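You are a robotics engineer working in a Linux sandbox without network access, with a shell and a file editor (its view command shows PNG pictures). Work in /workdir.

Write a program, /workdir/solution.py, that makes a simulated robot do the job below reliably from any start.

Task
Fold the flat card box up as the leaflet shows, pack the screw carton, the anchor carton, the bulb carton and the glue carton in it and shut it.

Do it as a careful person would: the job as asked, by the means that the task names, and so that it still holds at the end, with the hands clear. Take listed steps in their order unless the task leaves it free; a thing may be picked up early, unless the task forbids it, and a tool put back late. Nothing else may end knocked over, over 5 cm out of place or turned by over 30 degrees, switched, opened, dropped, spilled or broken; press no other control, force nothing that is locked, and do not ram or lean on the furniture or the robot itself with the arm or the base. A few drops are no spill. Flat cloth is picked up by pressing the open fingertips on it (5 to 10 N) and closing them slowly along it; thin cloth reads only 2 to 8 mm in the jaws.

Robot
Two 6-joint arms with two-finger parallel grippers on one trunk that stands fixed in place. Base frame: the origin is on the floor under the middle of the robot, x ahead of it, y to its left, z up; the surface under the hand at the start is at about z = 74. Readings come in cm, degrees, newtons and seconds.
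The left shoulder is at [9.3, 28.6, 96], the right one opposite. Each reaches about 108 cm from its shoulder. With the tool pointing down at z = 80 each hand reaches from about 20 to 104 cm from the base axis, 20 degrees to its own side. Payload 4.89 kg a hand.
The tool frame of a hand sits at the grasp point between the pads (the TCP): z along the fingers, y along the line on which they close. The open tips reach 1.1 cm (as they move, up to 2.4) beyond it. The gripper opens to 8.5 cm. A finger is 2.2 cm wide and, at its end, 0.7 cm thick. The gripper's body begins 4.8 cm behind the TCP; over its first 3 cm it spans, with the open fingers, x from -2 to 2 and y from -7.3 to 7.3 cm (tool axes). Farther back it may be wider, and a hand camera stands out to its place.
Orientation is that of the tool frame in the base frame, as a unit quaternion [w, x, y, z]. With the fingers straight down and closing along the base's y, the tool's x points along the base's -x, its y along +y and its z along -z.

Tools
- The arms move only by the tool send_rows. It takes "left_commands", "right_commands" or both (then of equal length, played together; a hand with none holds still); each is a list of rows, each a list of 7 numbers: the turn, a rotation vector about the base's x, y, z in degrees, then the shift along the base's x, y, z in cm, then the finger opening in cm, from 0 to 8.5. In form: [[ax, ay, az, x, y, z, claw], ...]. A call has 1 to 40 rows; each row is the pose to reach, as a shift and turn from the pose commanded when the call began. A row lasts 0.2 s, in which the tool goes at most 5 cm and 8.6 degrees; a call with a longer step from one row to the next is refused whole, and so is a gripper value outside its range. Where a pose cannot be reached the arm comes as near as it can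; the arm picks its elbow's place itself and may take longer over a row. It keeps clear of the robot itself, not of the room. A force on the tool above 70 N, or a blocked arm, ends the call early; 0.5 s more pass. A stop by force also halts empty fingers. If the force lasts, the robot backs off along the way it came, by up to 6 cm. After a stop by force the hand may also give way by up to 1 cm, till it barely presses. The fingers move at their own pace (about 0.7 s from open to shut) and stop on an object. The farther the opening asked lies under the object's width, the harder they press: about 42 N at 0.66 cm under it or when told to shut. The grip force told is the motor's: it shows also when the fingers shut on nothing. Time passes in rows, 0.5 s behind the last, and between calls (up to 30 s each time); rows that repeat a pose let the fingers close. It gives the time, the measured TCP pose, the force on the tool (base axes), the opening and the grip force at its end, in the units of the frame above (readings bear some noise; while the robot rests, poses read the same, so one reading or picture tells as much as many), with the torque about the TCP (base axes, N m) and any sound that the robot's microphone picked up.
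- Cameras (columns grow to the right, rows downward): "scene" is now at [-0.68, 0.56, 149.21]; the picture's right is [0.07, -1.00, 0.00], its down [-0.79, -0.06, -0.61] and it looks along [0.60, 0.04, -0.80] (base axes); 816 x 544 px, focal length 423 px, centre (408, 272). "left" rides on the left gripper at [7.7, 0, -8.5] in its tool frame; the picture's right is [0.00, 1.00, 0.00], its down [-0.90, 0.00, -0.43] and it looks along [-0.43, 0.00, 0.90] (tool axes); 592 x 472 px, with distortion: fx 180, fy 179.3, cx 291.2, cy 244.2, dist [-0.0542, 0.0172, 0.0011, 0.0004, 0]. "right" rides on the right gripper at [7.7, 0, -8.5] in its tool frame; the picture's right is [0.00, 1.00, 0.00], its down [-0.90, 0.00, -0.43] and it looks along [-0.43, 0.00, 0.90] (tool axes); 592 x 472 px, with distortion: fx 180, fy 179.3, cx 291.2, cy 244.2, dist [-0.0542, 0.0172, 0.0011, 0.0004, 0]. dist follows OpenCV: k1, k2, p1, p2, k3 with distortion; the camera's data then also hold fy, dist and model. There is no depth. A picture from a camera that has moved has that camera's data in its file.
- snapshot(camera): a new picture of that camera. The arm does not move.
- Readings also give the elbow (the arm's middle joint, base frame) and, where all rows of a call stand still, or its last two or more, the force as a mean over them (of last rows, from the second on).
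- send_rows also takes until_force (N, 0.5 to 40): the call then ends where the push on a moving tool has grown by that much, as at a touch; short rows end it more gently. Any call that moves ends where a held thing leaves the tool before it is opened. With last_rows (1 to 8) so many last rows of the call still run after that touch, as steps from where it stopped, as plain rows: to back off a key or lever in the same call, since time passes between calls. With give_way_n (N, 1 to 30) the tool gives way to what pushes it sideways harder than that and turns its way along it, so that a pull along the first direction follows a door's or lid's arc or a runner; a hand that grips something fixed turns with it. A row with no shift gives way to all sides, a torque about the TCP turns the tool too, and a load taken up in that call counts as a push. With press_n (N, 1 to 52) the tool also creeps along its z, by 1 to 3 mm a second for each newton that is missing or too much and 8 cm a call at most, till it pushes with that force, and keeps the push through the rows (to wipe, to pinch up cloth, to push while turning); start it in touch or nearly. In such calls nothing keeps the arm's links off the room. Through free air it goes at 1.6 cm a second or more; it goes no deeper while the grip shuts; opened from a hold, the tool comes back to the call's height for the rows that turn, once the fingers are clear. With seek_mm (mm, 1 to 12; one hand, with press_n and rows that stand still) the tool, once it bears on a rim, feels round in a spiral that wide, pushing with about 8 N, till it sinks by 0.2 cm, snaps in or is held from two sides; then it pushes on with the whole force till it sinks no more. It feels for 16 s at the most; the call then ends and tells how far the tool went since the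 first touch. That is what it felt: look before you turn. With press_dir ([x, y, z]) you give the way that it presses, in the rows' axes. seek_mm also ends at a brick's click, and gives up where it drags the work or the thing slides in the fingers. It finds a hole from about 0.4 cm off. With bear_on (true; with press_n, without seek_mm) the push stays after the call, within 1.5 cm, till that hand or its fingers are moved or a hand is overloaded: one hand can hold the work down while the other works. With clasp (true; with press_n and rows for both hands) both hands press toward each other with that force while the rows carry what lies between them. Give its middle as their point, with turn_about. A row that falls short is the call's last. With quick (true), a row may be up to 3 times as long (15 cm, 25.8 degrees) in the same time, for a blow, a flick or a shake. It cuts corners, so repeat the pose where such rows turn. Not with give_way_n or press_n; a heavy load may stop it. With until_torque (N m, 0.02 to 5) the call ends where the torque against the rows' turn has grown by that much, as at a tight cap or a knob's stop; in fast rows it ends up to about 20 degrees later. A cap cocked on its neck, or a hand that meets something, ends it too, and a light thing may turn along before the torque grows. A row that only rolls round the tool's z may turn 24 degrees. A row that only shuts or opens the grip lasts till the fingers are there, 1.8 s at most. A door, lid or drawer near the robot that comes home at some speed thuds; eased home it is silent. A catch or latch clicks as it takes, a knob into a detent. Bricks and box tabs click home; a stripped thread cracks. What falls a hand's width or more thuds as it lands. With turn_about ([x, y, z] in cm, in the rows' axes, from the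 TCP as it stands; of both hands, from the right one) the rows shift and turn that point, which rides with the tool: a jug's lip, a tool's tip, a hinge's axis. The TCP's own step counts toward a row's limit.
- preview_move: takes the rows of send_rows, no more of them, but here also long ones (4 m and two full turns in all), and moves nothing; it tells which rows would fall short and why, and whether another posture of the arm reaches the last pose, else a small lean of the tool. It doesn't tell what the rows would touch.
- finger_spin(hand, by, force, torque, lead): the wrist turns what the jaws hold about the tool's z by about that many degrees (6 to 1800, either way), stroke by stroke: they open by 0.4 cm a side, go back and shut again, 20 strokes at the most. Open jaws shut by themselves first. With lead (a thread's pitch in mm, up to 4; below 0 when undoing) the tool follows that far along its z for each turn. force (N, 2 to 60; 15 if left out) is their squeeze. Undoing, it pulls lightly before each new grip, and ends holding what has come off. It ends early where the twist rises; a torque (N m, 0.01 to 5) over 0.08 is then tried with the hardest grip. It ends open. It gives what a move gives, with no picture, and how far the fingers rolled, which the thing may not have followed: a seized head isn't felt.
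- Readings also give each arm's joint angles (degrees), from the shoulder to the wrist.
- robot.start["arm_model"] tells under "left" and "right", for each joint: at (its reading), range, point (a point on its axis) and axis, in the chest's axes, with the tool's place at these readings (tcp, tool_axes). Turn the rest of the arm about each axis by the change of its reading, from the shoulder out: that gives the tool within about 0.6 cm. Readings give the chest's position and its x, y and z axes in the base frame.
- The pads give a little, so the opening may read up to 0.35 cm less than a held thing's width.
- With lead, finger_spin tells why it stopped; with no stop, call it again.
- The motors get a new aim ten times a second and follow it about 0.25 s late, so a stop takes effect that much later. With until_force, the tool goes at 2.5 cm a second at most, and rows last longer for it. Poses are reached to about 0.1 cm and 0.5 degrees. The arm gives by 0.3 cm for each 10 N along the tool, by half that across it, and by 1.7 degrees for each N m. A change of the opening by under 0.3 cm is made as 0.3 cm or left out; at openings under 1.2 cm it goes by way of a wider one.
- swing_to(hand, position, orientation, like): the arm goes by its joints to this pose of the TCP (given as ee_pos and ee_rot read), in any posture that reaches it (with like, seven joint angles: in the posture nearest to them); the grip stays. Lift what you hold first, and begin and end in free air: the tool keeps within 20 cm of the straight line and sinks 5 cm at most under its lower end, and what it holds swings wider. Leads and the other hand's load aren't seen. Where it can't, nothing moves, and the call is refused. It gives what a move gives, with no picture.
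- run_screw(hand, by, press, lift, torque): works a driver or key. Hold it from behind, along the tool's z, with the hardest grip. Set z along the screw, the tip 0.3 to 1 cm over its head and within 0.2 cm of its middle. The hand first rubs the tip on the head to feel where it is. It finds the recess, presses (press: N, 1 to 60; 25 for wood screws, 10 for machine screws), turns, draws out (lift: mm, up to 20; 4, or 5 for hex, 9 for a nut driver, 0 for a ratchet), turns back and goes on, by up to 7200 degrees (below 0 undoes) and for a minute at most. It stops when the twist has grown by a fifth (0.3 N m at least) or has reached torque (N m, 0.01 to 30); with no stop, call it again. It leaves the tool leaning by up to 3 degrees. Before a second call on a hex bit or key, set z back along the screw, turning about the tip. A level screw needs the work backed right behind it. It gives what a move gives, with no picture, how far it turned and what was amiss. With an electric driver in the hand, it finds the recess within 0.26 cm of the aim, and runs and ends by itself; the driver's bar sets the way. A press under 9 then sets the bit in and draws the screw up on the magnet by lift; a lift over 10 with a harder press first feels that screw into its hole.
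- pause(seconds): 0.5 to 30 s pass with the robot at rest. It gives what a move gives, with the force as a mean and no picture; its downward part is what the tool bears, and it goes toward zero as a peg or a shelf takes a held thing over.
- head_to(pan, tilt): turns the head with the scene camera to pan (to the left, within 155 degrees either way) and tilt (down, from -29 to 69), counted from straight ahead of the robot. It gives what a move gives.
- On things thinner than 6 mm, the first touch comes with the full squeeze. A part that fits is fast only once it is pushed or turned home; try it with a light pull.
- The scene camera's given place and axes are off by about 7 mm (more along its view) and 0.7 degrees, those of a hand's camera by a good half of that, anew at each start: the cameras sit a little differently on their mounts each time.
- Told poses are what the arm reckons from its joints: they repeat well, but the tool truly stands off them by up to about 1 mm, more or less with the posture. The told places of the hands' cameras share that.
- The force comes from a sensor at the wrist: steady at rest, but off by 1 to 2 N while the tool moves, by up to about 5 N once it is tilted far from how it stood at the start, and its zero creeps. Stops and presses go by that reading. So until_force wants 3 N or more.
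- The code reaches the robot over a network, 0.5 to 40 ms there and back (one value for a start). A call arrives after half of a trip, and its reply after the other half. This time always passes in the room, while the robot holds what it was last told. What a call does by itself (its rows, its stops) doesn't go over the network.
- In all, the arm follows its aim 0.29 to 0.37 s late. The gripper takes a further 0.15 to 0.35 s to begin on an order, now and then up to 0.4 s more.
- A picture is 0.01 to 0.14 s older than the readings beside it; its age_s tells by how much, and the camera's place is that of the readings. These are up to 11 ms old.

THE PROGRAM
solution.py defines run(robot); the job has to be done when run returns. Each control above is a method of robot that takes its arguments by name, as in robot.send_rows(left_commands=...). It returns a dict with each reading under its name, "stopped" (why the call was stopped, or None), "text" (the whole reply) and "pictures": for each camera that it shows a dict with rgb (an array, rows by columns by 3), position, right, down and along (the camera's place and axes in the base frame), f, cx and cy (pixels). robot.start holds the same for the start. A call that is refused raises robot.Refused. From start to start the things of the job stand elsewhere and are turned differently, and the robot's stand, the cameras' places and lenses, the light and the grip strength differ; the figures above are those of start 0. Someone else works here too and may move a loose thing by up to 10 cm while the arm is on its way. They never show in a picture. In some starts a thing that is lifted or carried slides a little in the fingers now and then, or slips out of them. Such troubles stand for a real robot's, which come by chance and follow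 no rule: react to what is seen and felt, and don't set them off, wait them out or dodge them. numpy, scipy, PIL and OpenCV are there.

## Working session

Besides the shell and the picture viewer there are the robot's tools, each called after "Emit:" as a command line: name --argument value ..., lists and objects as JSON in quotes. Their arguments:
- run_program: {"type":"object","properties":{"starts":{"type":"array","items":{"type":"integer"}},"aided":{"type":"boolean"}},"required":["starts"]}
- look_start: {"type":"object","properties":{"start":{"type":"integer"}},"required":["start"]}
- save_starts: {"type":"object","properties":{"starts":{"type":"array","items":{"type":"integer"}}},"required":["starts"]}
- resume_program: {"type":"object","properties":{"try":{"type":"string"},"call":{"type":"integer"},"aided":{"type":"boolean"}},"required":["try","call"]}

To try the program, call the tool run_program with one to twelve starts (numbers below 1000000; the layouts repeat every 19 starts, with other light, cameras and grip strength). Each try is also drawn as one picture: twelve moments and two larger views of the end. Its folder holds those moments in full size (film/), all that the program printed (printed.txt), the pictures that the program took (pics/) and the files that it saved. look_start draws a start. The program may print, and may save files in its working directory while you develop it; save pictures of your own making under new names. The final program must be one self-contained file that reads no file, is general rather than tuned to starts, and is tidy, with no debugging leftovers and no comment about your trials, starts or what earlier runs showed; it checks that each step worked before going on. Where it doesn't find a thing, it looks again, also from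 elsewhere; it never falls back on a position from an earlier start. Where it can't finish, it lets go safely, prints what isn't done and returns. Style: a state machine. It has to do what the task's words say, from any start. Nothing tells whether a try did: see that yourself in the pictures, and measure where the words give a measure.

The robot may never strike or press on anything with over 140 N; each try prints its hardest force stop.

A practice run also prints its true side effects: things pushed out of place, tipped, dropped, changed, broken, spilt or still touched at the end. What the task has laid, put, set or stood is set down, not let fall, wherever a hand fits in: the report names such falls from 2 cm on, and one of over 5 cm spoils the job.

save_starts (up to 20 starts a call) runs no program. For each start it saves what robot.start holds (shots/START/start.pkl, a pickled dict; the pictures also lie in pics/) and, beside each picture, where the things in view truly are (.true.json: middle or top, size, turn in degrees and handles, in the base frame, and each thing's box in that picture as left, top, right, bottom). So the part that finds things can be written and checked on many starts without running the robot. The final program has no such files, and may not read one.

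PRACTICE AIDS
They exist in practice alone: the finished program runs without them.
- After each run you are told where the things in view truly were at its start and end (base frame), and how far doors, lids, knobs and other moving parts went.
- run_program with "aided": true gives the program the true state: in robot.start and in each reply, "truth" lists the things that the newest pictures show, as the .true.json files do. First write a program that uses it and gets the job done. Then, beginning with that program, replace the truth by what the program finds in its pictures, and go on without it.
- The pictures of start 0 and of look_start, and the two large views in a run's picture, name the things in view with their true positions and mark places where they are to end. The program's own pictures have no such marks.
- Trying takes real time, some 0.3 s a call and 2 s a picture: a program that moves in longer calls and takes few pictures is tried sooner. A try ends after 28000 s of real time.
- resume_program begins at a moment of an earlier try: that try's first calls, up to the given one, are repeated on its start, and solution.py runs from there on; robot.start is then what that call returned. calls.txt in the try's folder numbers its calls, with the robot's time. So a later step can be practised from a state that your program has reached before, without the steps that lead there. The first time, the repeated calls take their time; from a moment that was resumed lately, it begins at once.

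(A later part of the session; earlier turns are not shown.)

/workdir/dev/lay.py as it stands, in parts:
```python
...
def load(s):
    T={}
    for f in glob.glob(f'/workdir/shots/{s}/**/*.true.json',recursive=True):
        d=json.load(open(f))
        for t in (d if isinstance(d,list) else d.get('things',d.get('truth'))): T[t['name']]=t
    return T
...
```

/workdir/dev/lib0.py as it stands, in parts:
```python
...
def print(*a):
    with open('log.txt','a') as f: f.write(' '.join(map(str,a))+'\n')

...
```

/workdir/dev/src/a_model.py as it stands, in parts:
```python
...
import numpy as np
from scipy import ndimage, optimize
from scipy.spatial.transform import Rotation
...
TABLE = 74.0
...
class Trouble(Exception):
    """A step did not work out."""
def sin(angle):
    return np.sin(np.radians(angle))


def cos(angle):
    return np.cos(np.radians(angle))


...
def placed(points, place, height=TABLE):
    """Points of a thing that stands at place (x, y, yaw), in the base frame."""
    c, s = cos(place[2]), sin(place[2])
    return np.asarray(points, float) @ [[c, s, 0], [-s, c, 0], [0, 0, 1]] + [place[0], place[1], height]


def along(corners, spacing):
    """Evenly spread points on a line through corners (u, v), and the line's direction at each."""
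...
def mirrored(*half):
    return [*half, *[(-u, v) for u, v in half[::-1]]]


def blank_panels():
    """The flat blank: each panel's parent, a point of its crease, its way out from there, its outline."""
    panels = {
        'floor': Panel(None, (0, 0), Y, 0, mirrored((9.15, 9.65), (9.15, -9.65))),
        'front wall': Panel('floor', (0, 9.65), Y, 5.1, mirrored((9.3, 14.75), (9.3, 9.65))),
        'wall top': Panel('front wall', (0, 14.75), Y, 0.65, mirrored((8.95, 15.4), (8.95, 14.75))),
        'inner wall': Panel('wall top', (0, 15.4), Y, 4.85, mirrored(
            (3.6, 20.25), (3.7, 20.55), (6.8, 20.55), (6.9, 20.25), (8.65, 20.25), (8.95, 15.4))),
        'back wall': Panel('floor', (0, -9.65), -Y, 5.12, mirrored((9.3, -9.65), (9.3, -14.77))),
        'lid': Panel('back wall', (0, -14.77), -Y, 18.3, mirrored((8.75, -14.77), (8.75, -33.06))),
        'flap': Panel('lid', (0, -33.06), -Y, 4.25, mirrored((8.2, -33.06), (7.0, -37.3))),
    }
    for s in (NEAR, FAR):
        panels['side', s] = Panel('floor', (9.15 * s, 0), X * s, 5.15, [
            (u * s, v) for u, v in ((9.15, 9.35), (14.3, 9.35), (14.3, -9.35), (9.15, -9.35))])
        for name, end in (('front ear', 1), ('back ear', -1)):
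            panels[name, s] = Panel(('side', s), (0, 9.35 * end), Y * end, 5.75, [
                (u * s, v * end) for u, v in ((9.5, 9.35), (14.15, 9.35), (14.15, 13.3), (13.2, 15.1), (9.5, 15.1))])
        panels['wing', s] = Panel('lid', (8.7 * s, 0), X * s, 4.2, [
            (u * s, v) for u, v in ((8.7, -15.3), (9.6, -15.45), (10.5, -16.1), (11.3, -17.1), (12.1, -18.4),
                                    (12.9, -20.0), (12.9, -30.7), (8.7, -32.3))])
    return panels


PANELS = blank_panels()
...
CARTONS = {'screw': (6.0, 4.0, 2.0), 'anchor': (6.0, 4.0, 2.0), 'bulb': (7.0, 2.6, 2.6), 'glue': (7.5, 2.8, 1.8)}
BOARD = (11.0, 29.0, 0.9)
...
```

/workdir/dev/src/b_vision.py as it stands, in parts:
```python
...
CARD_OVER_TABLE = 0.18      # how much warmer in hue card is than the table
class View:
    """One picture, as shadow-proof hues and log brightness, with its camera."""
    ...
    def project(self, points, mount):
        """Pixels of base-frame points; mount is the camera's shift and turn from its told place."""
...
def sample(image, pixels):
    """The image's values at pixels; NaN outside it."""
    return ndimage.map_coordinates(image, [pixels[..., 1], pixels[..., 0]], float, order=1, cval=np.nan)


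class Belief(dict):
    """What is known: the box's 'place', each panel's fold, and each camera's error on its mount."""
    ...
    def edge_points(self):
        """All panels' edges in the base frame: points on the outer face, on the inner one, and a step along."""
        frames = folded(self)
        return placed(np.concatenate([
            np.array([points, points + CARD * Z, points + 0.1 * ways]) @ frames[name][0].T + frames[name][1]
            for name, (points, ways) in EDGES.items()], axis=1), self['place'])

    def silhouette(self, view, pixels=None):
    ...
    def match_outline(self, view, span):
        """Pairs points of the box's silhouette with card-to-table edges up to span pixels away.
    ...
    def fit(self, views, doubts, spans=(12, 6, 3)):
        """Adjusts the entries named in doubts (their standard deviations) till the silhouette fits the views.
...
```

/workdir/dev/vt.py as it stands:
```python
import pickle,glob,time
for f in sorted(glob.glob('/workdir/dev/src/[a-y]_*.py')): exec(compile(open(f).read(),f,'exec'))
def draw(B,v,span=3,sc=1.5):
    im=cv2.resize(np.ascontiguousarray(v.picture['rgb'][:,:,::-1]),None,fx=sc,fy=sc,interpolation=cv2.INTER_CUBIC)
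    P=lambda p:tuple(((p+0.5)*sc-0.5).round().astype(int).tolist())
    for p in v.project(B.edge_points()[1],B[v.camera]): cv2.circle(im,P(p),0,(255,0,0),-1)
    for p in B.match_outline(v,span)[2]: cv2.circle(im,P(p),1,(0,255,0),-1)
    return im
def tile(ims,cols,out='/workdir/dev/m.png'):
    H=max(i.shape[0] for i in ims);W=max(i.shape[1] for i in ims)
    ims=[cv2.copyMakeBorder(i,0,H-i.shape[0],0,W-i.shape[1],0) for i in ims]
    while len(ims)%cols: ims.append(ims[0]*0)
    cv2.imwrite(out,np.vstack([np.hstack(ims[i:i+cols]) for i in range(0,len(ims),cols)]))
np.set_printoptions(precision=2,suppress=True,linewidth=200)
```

```bash
cd /workdir/dev; tail -2 ../runs/035_start6/calls.txt | cut -c1-250; cat >> vt.py <<'E'
def true_place(truth):
    T={t['name']:t for t in truth}; b=T['flat card box']; yaw=(b['yaw']+360)%360-180
    M={'left side':(9.15,0),'right side':(-9.15,0),'front wall':(0,9.65),'back wall':(0,-9.65)}
    if abs(T.get('flat card box back wall',{'now':9})['now'])<.5: M['lid']=(0,-14.77)
    if 'lid' in M and abs(T.get('flat card box lid',{'now':9})['now'])<.5: M['lid flap']=(0,-33.06)
    A=[(0,0)];B=[b['centre'][:2]]
    for k,m in M.items():
        if 'flat card box '+k in T: A.append(m);B.append(T['flat card box '+k]['pivot'][:2])
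    A=np.array(A,float);B=np.array(B,float)
    if len(A)>2:
        a=A-A.mean(0);bb=B-B.mean(0); yaw=np.degrees(np.arctan2((a[:,0]*bb[:,1]-a[:,1]*bb[:,0]).sum(),(a*bb).sum()))
    return np.r_[B.mean(0)-placed([*A.mean(0),0],(0,0,yaw))[:2],yaw]
E
cat > t1.py <<'E'
from vt import *
M=(.4,.4,.4,.5,.5,.5); res={}; ims=[]
names=[(n,i) for n,p in PANELS.items() for i,(a,b) in enumerate(zip(p.outline,p.outline[1:]+p.outline[:1])) for _ in range(len(along([a,b],0.7)[0]))]
for s in (3,5,16):
    D=pickle.load(open(f'../runs/035_start{s}/views.pkl','rb')); tp=true_place(sum([d[3] for d in D],[]))
    V=[View(c,p) for t,c,p,_ in D if t in('cal','park')]
    B=Belief(); B['place']=tp+(.8,-.8,1)
    n,sd=B.fit(V,{'place':(1,1,2),'right':M,'left':M,'scene':np.multiply(M,2)},(14,8,4,3)); print(s,n,'err',B['place']-tp,B['right'],B['left'],B['scene'])
    B['place']=tp.copy(); B.fit(V,{'right':M,'left':M,'scene':np.multiply(M,2)},(4,3))
    for v in V[1:]:
        f,n,e,nr=B.match_outline(v,6); E=B.edge_points(); p=E[f,n]; q=v.project(p,B[v.camera]); m=((e-q)*nr).sum(1)
        o=np.cross((E[2]-E[0])[n],Z); g=abs(((v.project(p+o,B[v.camera])-q)*nr).sum(1))*10
        for k,mm,gg in zip(n,m,g): res.setdefault(names[k],[]).append((mm/gg,gg))
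    x,y=np.mgrid[100:14:-.25,60:-70:-.25]; q=V[0].project(np.stack([x,y,0*x+74],-1),B['scene']).astype(np.float32)
    ims+=[cv2.remap(np.ascontiguousarray(V[0].picture['rgb'][:,:,::-1]),q[...,0],q[...,1],1),cv2.applyColorMap((np.nan_to_num(sample(V[0].warm,q))*400+40).clip(0,255).astype(np.uint8),cv2.COLORMAP_TURBO),np.ascontiguousarray(D[-2][2]['rgb'][:344,:,::-1])]
for (n,i),r in sorted(res.items(),key=str):
    r=np.array(r)
    if len(r)>12: print(n,PANELS[n].outline[i],len(r),'out by %.2f'%np.median(r[:,0]),'near %.2f'%np.median(r[r[:,1]>=np.median(r[:,1]),0]),'sd %.2f'%r[:,0].std())
tile(ims,3)
E
python t1.py
```

```text
11 18.0 s send_rows
12 24.1 s send_rows
3 1503 err [ 0.12 -0.09 -0.08] [-0.2   0.25 -0.06  0.03 -0.23  0.52] [-0.18  0.15  0.4   0.16  0.51  0.36] [ 0.01 -0.08  1.17  0.09  0.35  0.23]
5 1510 err [ 0.05  0.06 -0.11] [-0.04 -0.31  0.1   0.11  0.19  0.34] [-0.16 -0.07  0.03  0.57 -0.41  0.37] [0.6  0.37 0.37 0.62 0.31 0.18]
16 1349 err [ 0.06  0.09 -0.15] [-0.32  0.27  0.78 -0.43 -0.06 -0.07] [-0.12  0.26  0.11  0.    0.22 -0.16] [ 0.94  0.37 -0.03 -0.33 -0.06 -0.05]
flap (8.2, -33.06) 108 out by -0.00 near 0.01 sd 0.10
flap (7.0, -37.3) 240 out by 0.01 near 0.03 sd 0.15
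flap (-7.0, -37.3) 83 out by 0.03 near 0.04 sd 0.09
inner wall (3.7, 20.55) 84 out by 0.13 near 0.14 sd 0.11
inner wall (-3.6, 20.25) 136 out by 0.12 near 0.12 sd 0.12
inner wall (6.8, 20.55) 18 out by 0.05 near 0.10 sd 0.16
inner wall (6.9, 20.25) 54 out by 0.15 near 0.14 sd 0.12
inner wall (8.65, 20.25) 126 out by -0.00 near 0.00 sd 0.10
inner wall (-8.95, 15.4) 84 out by -0.05 near -0.05 sd 0.06
inner wall (-8.65, 20.25) 36 out by 0.11 near 0.11 sd 0.12
inner wall (-6.8, 20.55) 60 out by 0.06 near 0.07 sd 0.12
lid (8.75, -14.77) 26 out by 0.06 near 0.05 sd 0.15
lid (8.75, -33.06) 28 out by 0.10 near 0.16 sd 0.16
lid (-8.75, -33.06) 20 out by 0.11 near 0.12 sd 0.16
('back ear', -1) (-14.15, -9.35) 120 out by -0.08 near -0.09 sd 0.12
('back ear', -1) (-14.15, -13.3) 62 out by -0.14 near -0.11 sd 0.12
('back ear', -1) (-13.2, -15.1) 91 out by 0.09 near 0.11 sd 0.13
('back ear', 1) (14.15, -9.35) 98 out by -0.09 near -0.09 sd 0.11
('back ear', 1) (14.15, -13.3) 63 out by -0.10 near -0.10 sd 0.09
('back ear', 1) (13.2, -15.1) 89 out by 0.08 near 0.12 sd 0.16
('front ear', -1) (-14.15, 9.35) 64 out by -0.11 near -0.09 sd 0.24
('front ear', -1) (-14.15, 13.3) 35 out by -0.05 near -0.05 sd 0.10
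('front ear', -1) (-13.2, 15.1) 78 out by 0.17 near 0.21 sd 0.13
('front ear', 1) (14.15, 9.35) 105 out by -0.07 near -0.05 sd 0.14
('front ear', 1) (14.15, 13.3) 49 out by 0.09 near 0.09 sd 0.27
('front ear', 1) (13.2, 15.1) 105 out by 0.23 near 0.23 sd 0.13
('side', -1) (-14.3, 9.35) 534 out by -0.03 near -0.03 sd 0.09
('side', 1) (14.3, 9.35) 495 out by -0.06 near -0.03 sd 0.11
('wing', -1) (-10.5, -16.1) 36 out by -0.00 near -0.00 sd 0.08
('wing', -1) (-11.3, -17.1) 64 out by 0.06 near 0.03 sd 0.08
('wing', -1) (-12.1, -18.4) 70 out by 0.05 near 0.04 sd 0.10
('wing', -1) (-12.9, -20.0) 223 out by 0.07 near 0.10 sd 0.09
('wing', -1) (-12.9, -30.7) 79 out by 0.10 near 0.11 sd 0.16
('wing', 1) (10.5, -16.1) 36 out by -0.02 near 0.01 sd 0.11
('wing', 1) (11.3, -17.1) 63 out by 0.06 near 0.06 sd 0.12
('wing', 1) (12.1, -18.4) 72 out by 0.07 near 0.06 sd 0.09
('wing', 1) (12.9, -20.0) 327 out by 0.10 near 0.10 sd 0.16
('wing', 1) (12.9, -30.7) 126 out by 0.10 near 0.10 sd 0.21
```

View /workdir/dev/m.png

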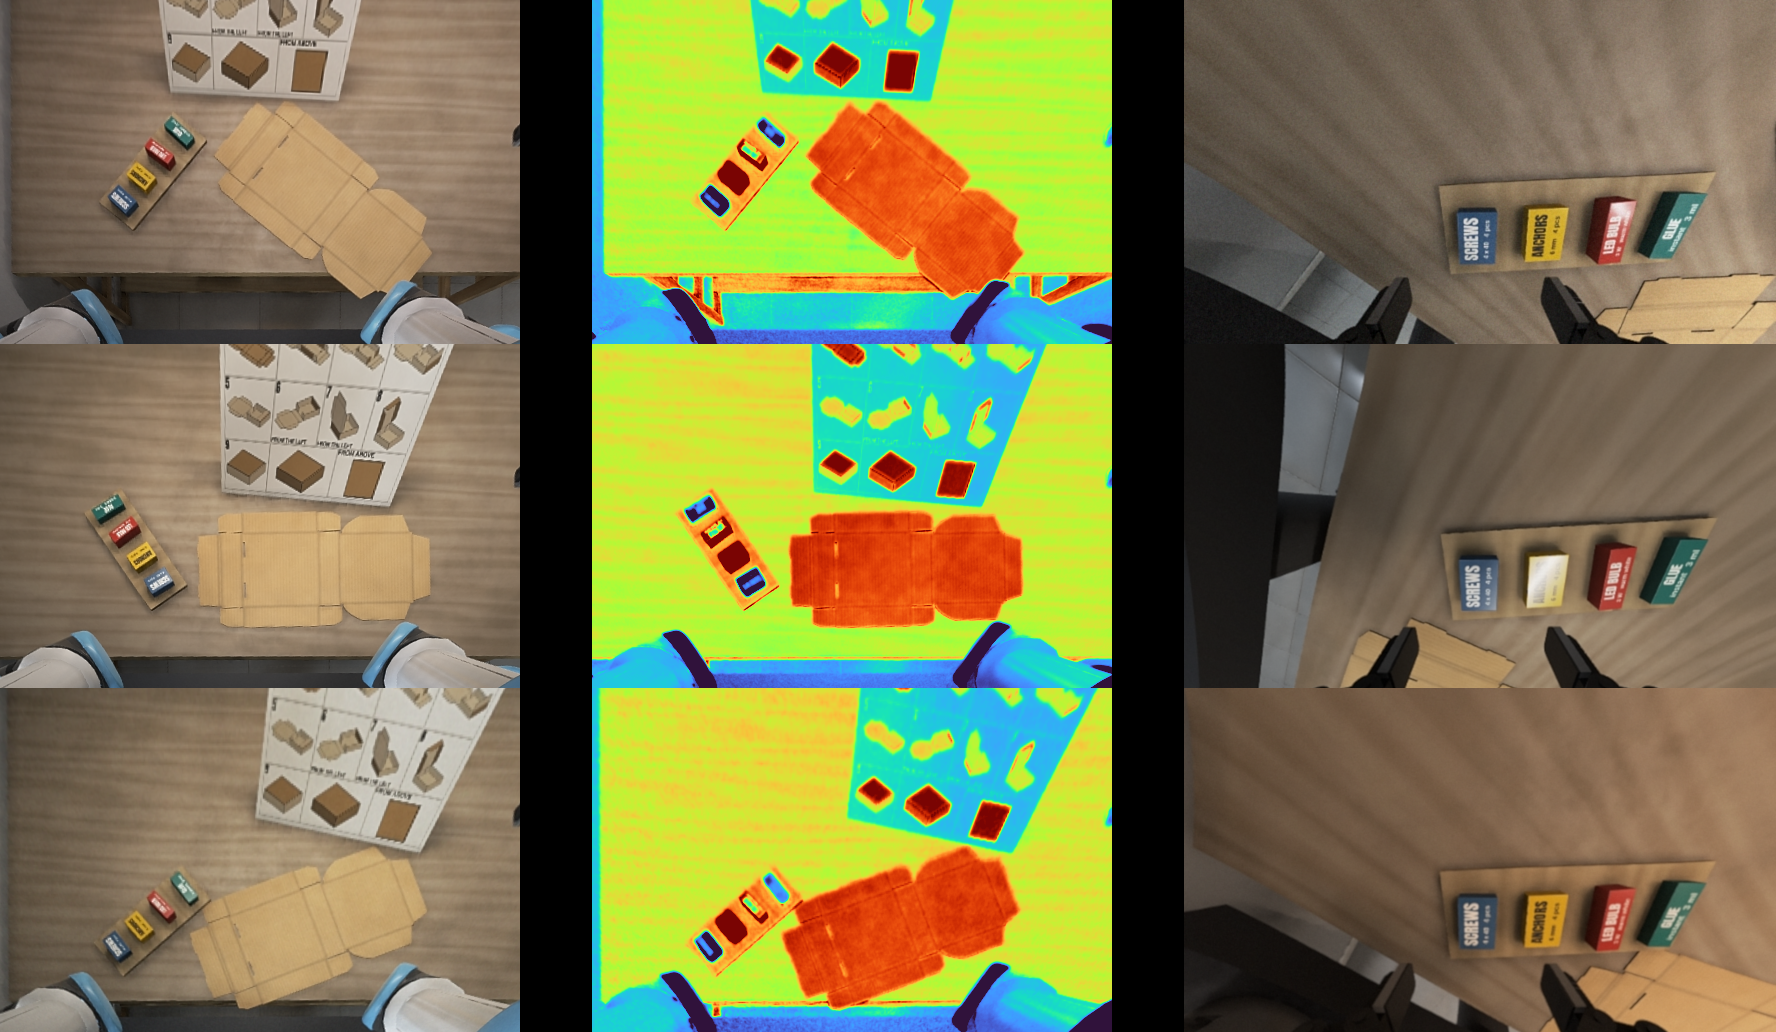

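```bash
cd /workdir/dev; python - <<'E'
s=open('src/a_model.py').read()
s=s.replace("Y, 4.85, mirrored(\n            (3.6, 20.25), (3.7, 20.55), (6.8, 20.55), (6.9, 20.25), (8.65, 20.25)","Y, 4.95, mirrored(\n            (3.4, 20.35), (3.5, 20.65), (6.6, 20.65), (6.7, 20.35), (8.65, 20.35)")
s=s.replace("Y * end, 5.75","Y * end, 5.9").replace("((9.5, 9.35), (14.15, 9.35), (14.15, 13.3), (13.2, 15.1), (9.5, 15.1))","((9.4, 9.35), (14.05, 9.35), (14.05, 13.3), (13, 15.25), (9.4, 15.25))")
s=s.replace("(12.9, -20.0), (12.9, -30.7), (8.7, -32.3)","(13.0, -20.1), (13.0, -30.75), (8.7, -32.4)").replace("X * s, 4.2, [","X * s, 4.3, [").replace("ndimage, optimize","ndimage, optimize, signal")
open('src/a_model.py','w').write(s)
E
cat > src/c_table.py <<'E'
CELL = 0.5
GRID = np.moveaxis(np.mgrid[14:100:CELL, -70:60:CELL, 0:1], 0, -1)[:, :, 0]


def on_grid(points):
    """Column and row of base-frame points in a map over GRID."""
    return ((points - GRID[0, 0]) / CELL)[..., 1::-1]


def covers(size, place, points):
    """Which points lie over a rectangle of that size at that place."""
    local = placed(points - placed((0, 0, 0), place), (0, 0, -place[2]))
    return (abs(local[..., :2]) < np.divide(size[:2], 2)).all(-1)


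class TopView:
    """A picture laid flat on the table; its hue is 0 on the table and 1 on card."""

    def __init__(self, view, belief):
        pixels = view.project(GRID + TABLE * Z, belief[view.camera])
        warm, light = sample(view.warm, pixels), sample(view.light, pixels)
        ahead = GRID[..., 0] > 32
        self.lit = light > np.nanmedian(light[ahead]) - 0.7
        self.hue = np.where(self.lit, (warm - np.nanmedian(warm[ahead])) / CARD_OVER_TABLE, np.nan)
        self.bare = abs(self.hue) < 0.4
        self.box = sample(belief.silhouette(view), pixels) > 0.5

    def search(self, shape, place, likely, turns):
        """Where a shape, drawn here at place, lies best on likely cells amid bare table; and how well (0 to 1)."""
        best, radius = (0, place), 90
        for turn in turns:
            matrix = cv2.getRotationMatrix2D(tuple(on_grid(placed((0, 0, 0), place))), float(turn), 1)
            matrix[:, 2] += radius - on_grid(placed((0, 0, 0), place))
            body = cv2.warpAffine(shape.astype(float), matrix, (2 * radius + 1,) * 2)
            ring = cv2.dilate(body, np.ones((7, 7))) - body
            score = (signal.correlate(likely * 1.0, body / body.sum(), 'same', 'fft')
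                     * (0.5 + 0.5 * signal.correlate(self.bare * 1.0, ring / ring.sum(), 'same', 'fft')))
            cell = np.unravel_index(score.argmax(), score.shape)
            if score[cell] > best[0]:
                best = score[cell], np.array([*GRID[cell][:2], place[2] + turn])
        return best[::-1]

    def find_box(self, drawn_at):
        place, score = self.search(self.box, drawn_at, self.hue > 0.5, range(-70, 71, 2))
        if score < 0.6:
            raise Trouble('the box is not to be seen')
        return place

    def find_board(self):
        drawn_at = GRID.mean((0, 1))
        likely = self.lit & ~self.bare & ~self.box & ~self.find_leaflet()
        place, score = self.search(covers(BOARD, drawn_at, GRID), drawn_at, likely, range(0, 180, 2))
        if score < 0.4:
            raise Trouble('the goods board is not to be seen')
        return place

    def find_leaflet(self):
        """The cells that the leaflet stands on or hides."""
        white = (self.hue < -0.5) & (GRID[..., 0] > 45) & (abs(GRID[..., 1] + 15) < 50)
        labels, count = ndimage.label(ndimage.binary_opening(white))
        sizes = np.bincount(labels.ravel())[1:]
        if not count or sizes.max() * CELL ** 2 < 100:
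            raise Trouble('the leaflet is not to be seen')
        hull = cv2.convexHull(cv2.findNonZero((labels == sizes.argmax() + 1).astype(np.uint8)))
        return cv2.fillConvexPoly(np.zeros(white.shape, np.uint8), hull, 1) > 0

    def beyond_edge(self):
        """How far each cell lies beyond the table's near edge."""
        strips = np.moveaxis(np.mgrid[-2.75:3:0.5, -45:45, 0:1], 0, -1)

        def contrast(line):
            bare = np.nan_to_num(sample(self.bare, on_grid(placed(strips, line))))
            return (bare * np.sign(strips[..., 0])).mean()

        x, _, yaw = max(((x, 0, yaw) for x in np.arange(14, 46, CELL) for yaw in range(-20, 21)), key=contrast)
        return (GRID - x * X) @ [cos(yaw), sin(yaw), 0]


E
cat > t1.py <<'E'
from vt import *
from lay import load
ims=[]
for s in range(19):
    try: D=pickle.load(open(f'../runs/035_start{s}/views.pkl','rb')); p=D[0][2]
    except: p=pickle.load(open(f'../shots/{s}/start.pkl','rb'))['pictures']['scene']
    T=load(s); tp=true_place(T.values()); v=View('scene',p); B=Belief(); B['place']=GRID.mean((0,1)); t=time.time()
    B['place']=TopView(v,B).find_box(B['place']); top=TopView(v,B); bd=top.find_board(); lf=top.find_leaflet(); e=top.beyond_edge()
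    b=T.get('goods board'); o=''
    for k in CARTONS:
        c=T[k+' carton']; pts=np.array([(a,b_,c['size'][2]/2) for a in np.linspace(-.4,.4,9)*c['size'][0] for b_ in (-.38*c['size'][1],.38*c['size'][1])])
        q=v.project(placed(pts,[*(c['centre'][:2]+(B['place']-tp)[:2]),c['yaw']],c['centre'][2]),B['scene']); o+=' | %.2f %.2f %.1f'%tuple(np.median(sample(m,q)) for m in (v.red,v.yellow,v.light))
    print(s,B['place']-tp,b and bd-[*b['centre'][:2],b['yaw']%180],'%.1fs'%(time.time()-t),o)
    q=v.project(GRID+74*Z,B['scene']).astype(np.float32); im=cv2.remap(np.ascontiguousarray(p['rgb'][:,:,::-1]),q[...,0],q[...,1],1)
    for m,c in ((top.box,(255,0,0)),(lf,(0,0,255)),(covers(BOARD,bd,GRID),(0,255,0)),(e>0,(0,255,255))): im[m&~ndimage.binary_erosion(m)]=c
    ims.append(cv2.resize(im[::-1,::-1],None,fx=1.4,fy=1.4))
tile(ims,5)
E
python t1.py
```

```text
0 [-0.13 -0.05  1.2 ] None 1.2s  | -0.10 -0.13 4.5 | 0.25 1.07 4.8 | 0.69 0.13 4.7 | -0.25 0.10 4.8
1 [-0.02 -0.54 -0.65] None 1.3s  | -0.09 -0.10 4.8 | 0.18 0.88 4.9 | 0.40 0.14 4.8 | -0.16 0.10 4.8
2 [-0.18  0.08 -0.53] [ 0.8 -0.1  0. ] 1.2s  | -0.19 -0.17 4.6 | 0.16 0.94 4.9 | 0.66 0.11 4.6 | -0.45 0.08 4.4
3 [0.2  0.44 1.16] [0.  0.6 0. ] 1.2s  | 0.03 -0.00 4.7 | 0.24 0.79 4.6 | 0.35 0.20 4.8 | -0.01 0.13 4.9
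4 [-0.32  1.5   0.89] [0.1 0.1 1. ] 1.2s  | -0.00 0.03 4.7 | 0.23 1.29 4.6 | 0.50 0.19 4.8 | -0.21 0.11 4.8
5 [-0.56  0.93  1.11] [-0.3  1.   0. ] 1.0s  | -0.08 -0.09 4.9 | 0.20 0.87 5.0 | 0.52 0.20 4.7 | -0.15 0.11 4.7
6 [1.95 0.8  1.39] [2.  1.8 0. ] 1.0s  | -0.02 -0.05 4.7 | 0.23 0.77 4.6 | 0.39 0.19 4.5 | 0.00 0.18 4.5
7 [ 0.01 -0.75  0.11] [ 0.4 -0.9  0. ] 1.2s  | -0.02 -0.05 4.8 | 0.21 0.94 4.8 | 0.42 0.13 4.9 | -0.15 0.07 5.0
8 [1.   0.64 0.36] [ 2.2  1.5 -1. ] 1.1s  | -0.15 -0.12 4.5 | 0.24 0.95 4.4 | 0.75 0.12 4.4 | -0.36 0.07 4.6
9 [-0.1 -0.8  0.2] [ 1.  -0.8 -1. ] 1.2s  | -0.07 -0.11 4.8 | 0.13 0.55 5.0 | 0.58 0.03 4.5 | -0.44 0.04 4.1
10 [-0.68  1.2  -0.96] [-0.4  0.5 -1. ] 1.2s  | 0.02 0.01 4.7 | 0.22 0.76 4.9 | 0.54 0.14 4.7 | -0.36 0.11 4.4
11 [ 0.9  -0.12  0.95] [1.5 0.3 1. ] 1.1s  | -0.04 -0.06 4.6 | 0.20 0.81 4.8 | 0.41 0.14 4.8 | -0.13 0.09 4.9
12 [ 0.56 -0.58  0.71] [ 1.5  0.3 -1. ] 1.1s  | -0.08 -0.09 4.6 | 0.22 0.96 4.8 | 0.67 0.12 4.6 | -0.31 0.08 4.6
13 [ 1.62 -2.16 -1.5 ] [ 2.3 -1.4  0. ] 1.1s  | 0.05 0.12 4.5 | 0.19 0.54 4.5 | 0.22 0.20 4.8 | -0.01 0.15 4.8
14 [ 0.46 -0.86  1.26] None 1.1s  | -0.07 -0.10 4.8 | 0.23 1.16 4.3 | 0.71 0.16 4.6 | -0.25 0.10 4.6
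15 [ 0.41 -0.78  0.56] [-12.5 -78.7 -57. ] 1.1s  | -0.18 -0.17 4.6 | 0.21 0.88 4.8 | 0.62 0.14 4.6 | -0.34 0.08 4.5
16 [ 1.44  0.79 -0.35] [-18.5 -70.3 115. ] 1.1s  | -0.03 -0.01 4.5 | 0.23 0.93 4.7 | 0.36 0.22 4.8 | -0.03 0.17 4.9
17 [-0.3   0.62 -0.62] [-0.1 -0.1 -1. ] 1.1s  | -0.08 -0.08 4.6 | 0.24 0.95 4.9 | 0.48 0.23 4.9 | -0.06 0.19 4.9
18 [ 1.4  -0.42 -0.14] [2.  0.2 0. ] 1.1s  | -0.03 -0.05 4.8 | 0.20 0.96 5.0 | 0.44 0.18 4.9 | -0.10 0.14 4.8
```

View /workdir/dev/m.png

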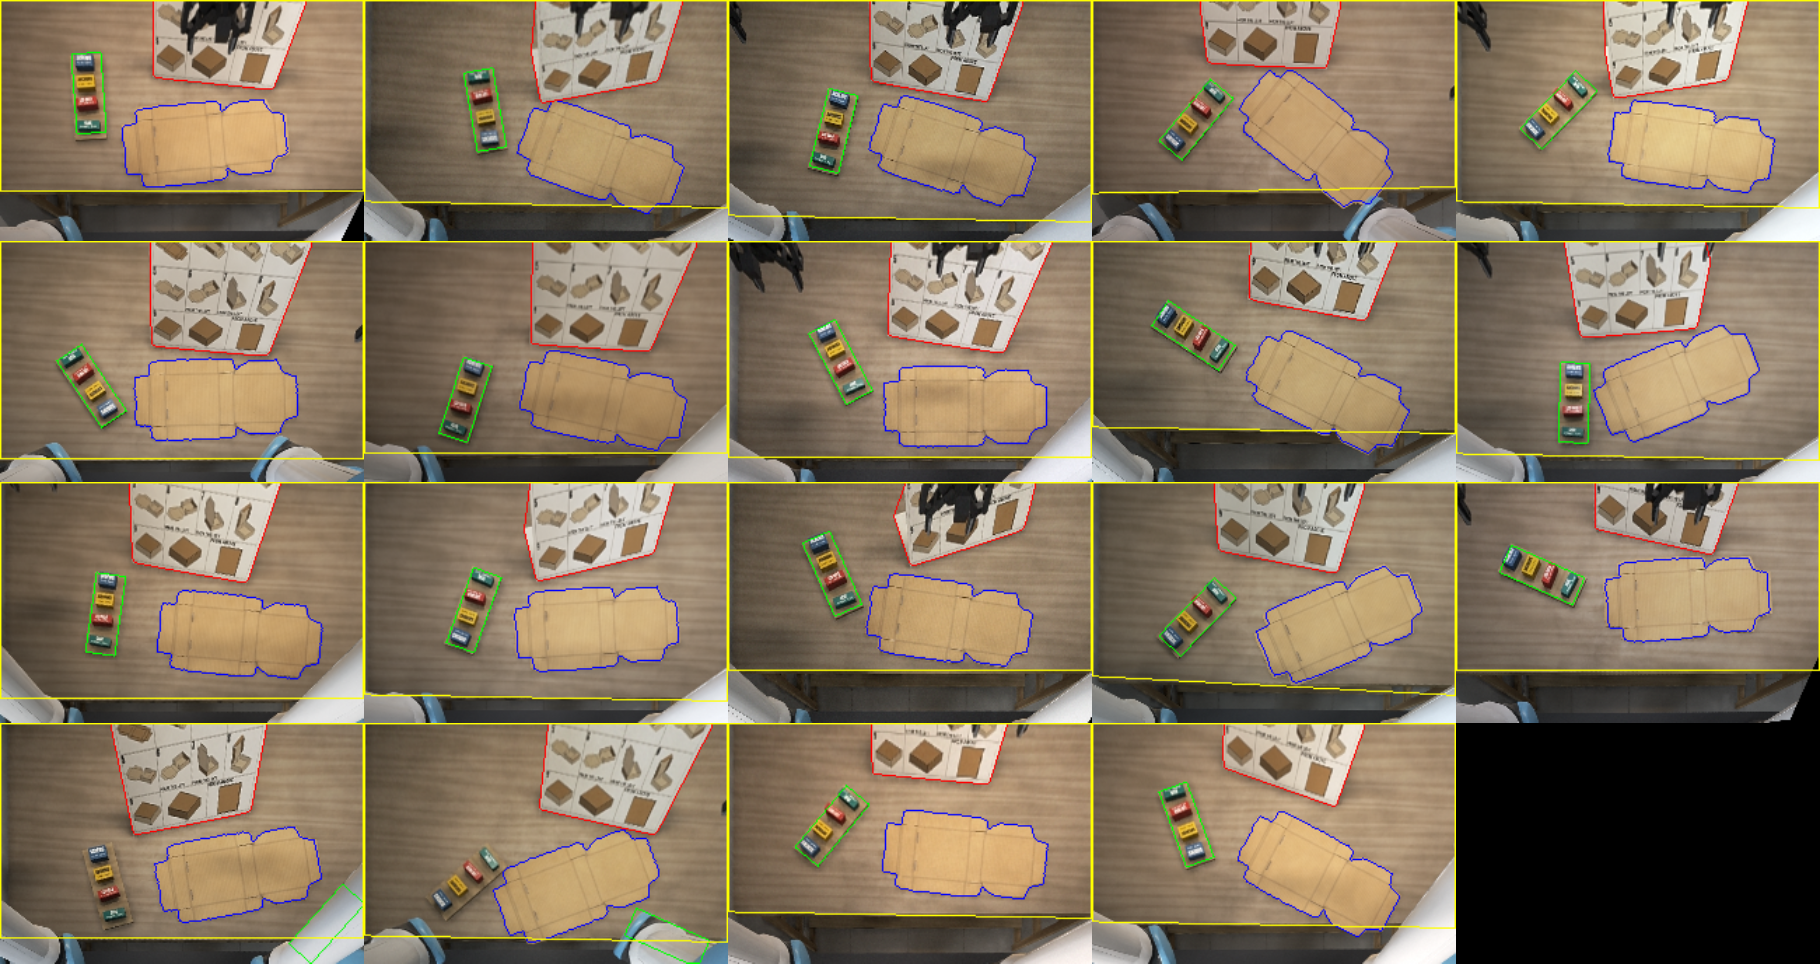

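```bash
cd /workdir/dev; python - <<'E'
s=open('src/c_table.py').read()
s=s.replace("""        self.hue = np.where(self.lit, (warm - np.nanmedian(warm[ahead])) / CARD_OVER_TABLE, np.nan)
        self.bare = abs(self.hue) < 0.4
""","""        self.hue = (warm - np.nanmedian(warm[ahead])) / CARD_OVER_TABLE
        self.bare = self.lit & (abs(self.hue) < 0.4)
""").replace("- 0.7\n","- 0.8\n").replace("drawn_at, self.hue > 0.5,","drawn_at, self.lit & (self.hue > 0.5),")
s=s.replace("""        likely = self.lit & ~self.bare & ~self.box & ~self.find_leaflet()
""","""        wood = (self.hue > 0.3) & ~self.box & ~self.find_leaflet() & (self.beyond_edge() > 1)
        likely = ndimage.binary_closing(wood, iterations=6)
""").replace("white = (self.hue","white = self.lit & (self.hue")
s+='''Carton = namedtuple('Carton', 'place foot size miss')
BEARINGS = np.array([cos(np.arange(0, 360, 15)), sin(np.arange(0, 360, 15))])
CORNERS = np.array([(u, v, z) for u in (-0.5, 0.5) for v in (-0.5, 0.5) for z in (0, 1)])


def carton_colour(view, name):
    """The pixels that have this carton's colour, judged against the table's."""
    wood = (view.warm > 0.14) & (view.light > 4)
    red = view.red - np.median(view.red[wood])
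    yellow = view.yellow - np.percentile(view.yellow[wood], 25)
    return (view.light > 2.9) & {
        'screw': (yellow < -0.3) & (red < -0.22) & (yellow < 0.65 * red),
        'anchor': (yellow > 0.62) & (red < 0.3 * yellow),
        'bulb': (red > 0.32) & (yellow < 0.6 * red),
        'glue': (red < -0.3) & (yellow > 0.65 * red),
    }[name]


def fit_carton(view, mount, name, blob, start, foot_at):
    """The way of lying, near start, in which the carton best fills the blob's convex outline."""
    extent = (blob @ BEARINGS).max(0) + 0.5
    a, b, c = CARTONS[name]
    fits = []
    for size, handicap in (((a, b, c), 0), ((a, c, b), 0.03), ((b, c, a), 0.05)):
        def misses(place):
            return (view.project(placed(CORNERS * size, place, foot), mount) @ BEARINGS).max(0) - extent

        for yaw in (0, 60, 120):
            place = (*start[:2], yaw)
            for _ in range(2):
                foot = foot_at(place)
                place = optimize.least_squares(misses, place, x_scale=(1, 1, 20), max_nfev=20).x
            pixel = np.sqrt(a * b / len(blob))
            fits.append(Carton(place, foot, size, np.sqrt(np.mean(misses(place) ** 2)) * pixel + handicap))
    return min(fits, key=lambda fit: fit.miss)


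def find_carton(view, mount, name, foot_at):
    """The best fit of this carton to a patch of its colour, or None; foot_at tells the ground's height."""
    mask = cv2.morphologyEx(carton_colour(view, name).astype(np.uint8), cv2.MORPH_OPEN, np.ones((2, 2), np.uint8))
    labels, _ = ndimage.label(cv2.dilate(mask, np.ones((7, 7), np.uint8)))
    pixels = view.project(GRID + (TABLE + 1.5) * Z, mount)
    cells = ndimage.map_coordinates(labels, [pixels[..., 1], pixels[..., 0]], order=0)
    areas = np.bincount(cells.ravel()) * CELL ** 2
    fits = [fit_carton(view, mount, name, np.argwhere((labels == k) & (mask > 0))[:, ::-1],
                       GRID[cells == k].mean(0), foot_at)
            for k in range(1, len(areas)) if 10 < areas[k] < 120 and mask[labels == k].sum() > 25]
    return min(fits, key=lambda fit: fit.miss, default=None)


'''
s=s.replace("    mask = cv2.morphologyEx(carton_colour(view, name).astype(np.uint8), cv2.MORPH_OPEN, np.ones((2, 2), np.uint8))\n    labels, _ = ndimage.label(cv2.dilate(mask, np.ones((7, 7), np.uint8)))","    mask = ndimage.binary_opening(carton_colour(view, name), np.ones((2, 2)))\n    labels, _ = ndimage.label(ndimage.binary_dilation(mask, np.ones((7, 7))))").replace("(mask > 0))[:, ::-1]","mask)[:, ::-1]")
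open('src/c_table.py','w').write(s)
E
cat > t2.py <<'E'
from vt import *
M=(.4,.4,.4,.5,.5,.5); ims=[]
for s in (3,5,16):
    D=pickle.load(open(f'../runs/035_start{s}/views.pkl','rb')); tr=sum([d[3] for d in D],[]); tp=true_place(tr); T={t['name']:t for t in tr}
    V=[View(c,p) for t,c,p,_ in D]
    B=Belief(); B['place']=tp+(.8,-.8,1)
    n,sd=B.fit(V[:-2],{'place':(1,1,2),'right':M,'left':M,'scene':np.multiply(M,2)},(14,8,4,3)); bd=TopView(V[0],B).find_board(); print(s,n,'err',B['place']-tp,bd,T['goods board']['centre'])
    for v in (V[0],V[-4],V[-2],V[-1]):
        o=v.camera; im=np.ascontiguousarray(v.picture['rgb'][:,:,::-1]); t=time.time()
        for k,col in zip(CARTONS,((255,0,0),(0,255,255),(0,0,255),(0,255,0))):
            f=find_carton(v,B[v.camera],k,lambda p:74+0.9*covers(BOARD,bd,placed((0,0,0),p))); c=T[k+' carton']; im[carton_colour(v,k)]=col
            o+=' | '+(f"{f.place[:2]-c['centre'][:2]} {(f.place[2]-c['yaw']+90)%180-90:.0f} h{f.size[2]} m{f.miss:.2f}" if f else '-')
        print(o,'%.1fs'%(time.time()-t)); ims.append(im[:,:592])
tile([ims[i] for i in (0,2,3,4,6,7,8,10,11)],3)
E
python t2.py; python t1.py | cut -d'|' -f1 | sed -n '2p;9p;16,17p'; python t2.py >/dev/null
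```

```text
3 1582 err [ 0.07 -0.09 -0.03] [57.5 21.5 50. ] [57.0, 21.9, 74.4]
scene | [ 0.1  -0.14] 1 h2.0 m0.47 | [ 0.09 -0.2 ] 1 h2.0 m0.26 | [ 0.12 -0.15] 1 h2.6 m0.19 | [ 0.16 -0.08] -1 h1.8 m0.42 0.6s
left | - | - | - | - 0.1s
left | [-0.04 -0.12] 0 h2.0 m0.27 | [ 0.01 -0.15] 1 h2.0 m0.15 | [-0.01 -0.16] 5 h2.6 m0.16 | [ 0.11 -0.29] 3 h1.8 m0.13 0.3s
left | [-0.09 -0.1 ] -1 h2.0 m0.30 | [ 0.01 -0.05] 0 h2.0 m0.15 | [ 0.05 -0.1 ] 0 h2.6 m0.10 | [-0.05 -0.21] 2 h1.8 m0.17 0.3s
5 1651 err [-0.    0.06 -0.06] [ 48.5  26.  124. ] [48.3, 26.0, 74.4]
scene | [-0.93 -0.08] -19 h4.0 m0.92 | [-0.68 -0.3 ] -2 h4.0 m0.29 | [0.27 0.16] 0 h2.6 m0.18 | [0.28 0.2 ] 1 h1.8 m0.32 0.4s
left | - | - | - | - 0.1s
left | [-0.2   0.02] -4 h2.0 m0.52 | - | [0.1  0.08] 2 h2.6 m0.09 | [0.13 0.02] 4 h1.8 m0.15 0.2s
left | [-0.01 -0.15] -2 h2.0 m0.28 | [-0.02 -0.04] 0 h2.0 m0.14 | [-1.98  2.21] -3 h7.0 m1.26 | [0.11 0.05] 1 h1.8 m0.21 0.3s
16 1465 err [ 0.02  0.07 -0.14] [42.  21.5 42. ] [41.5, 21.8, 74.4]
scene | [-1.09 -1.02] -60 h6.0 m0.56 | [-1.17 -0.6 ] 80 h6.0 m0.30 | [0.03 0.04] -0 h2.6 m0.27 | [-0.23  0.13] 2 h2.8 m0.60 0.4s
left | - | - | - | - 0.1s
left | [-0.09 -0.08] 0 h2.0 m0.31 | [-0.03 -0.05] 0 h2.0 m0.17 | [-0.08 -0.12] 0 h2.6 m0.10 | [-0.06 -0.19] 4 h1.8 m0.21 0.3s
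left | [-0.19 -0.05] -3 h2.0 m0.35 | [-0.02 -0.03] 0 h2.0 m0.18 | [-0.12 -0.1 ] 0 h2.6 m0.09 | [-0.09 -0.14] 1 h1.8 m0.21 0.3s
1 [-0.02 -0.54 -0.65] None 1.6s  
8 [1.   0.64 0.36] [ 1.2  0.5 -1. ] 1.5s  
15 [ 0.41 -0.78  0.56] [ 0.5 -0.7  1. ] 1.5s  
16 [ 1.44  0.79 -0.35] [1.5 0.7 1. ] 1.4s  
```

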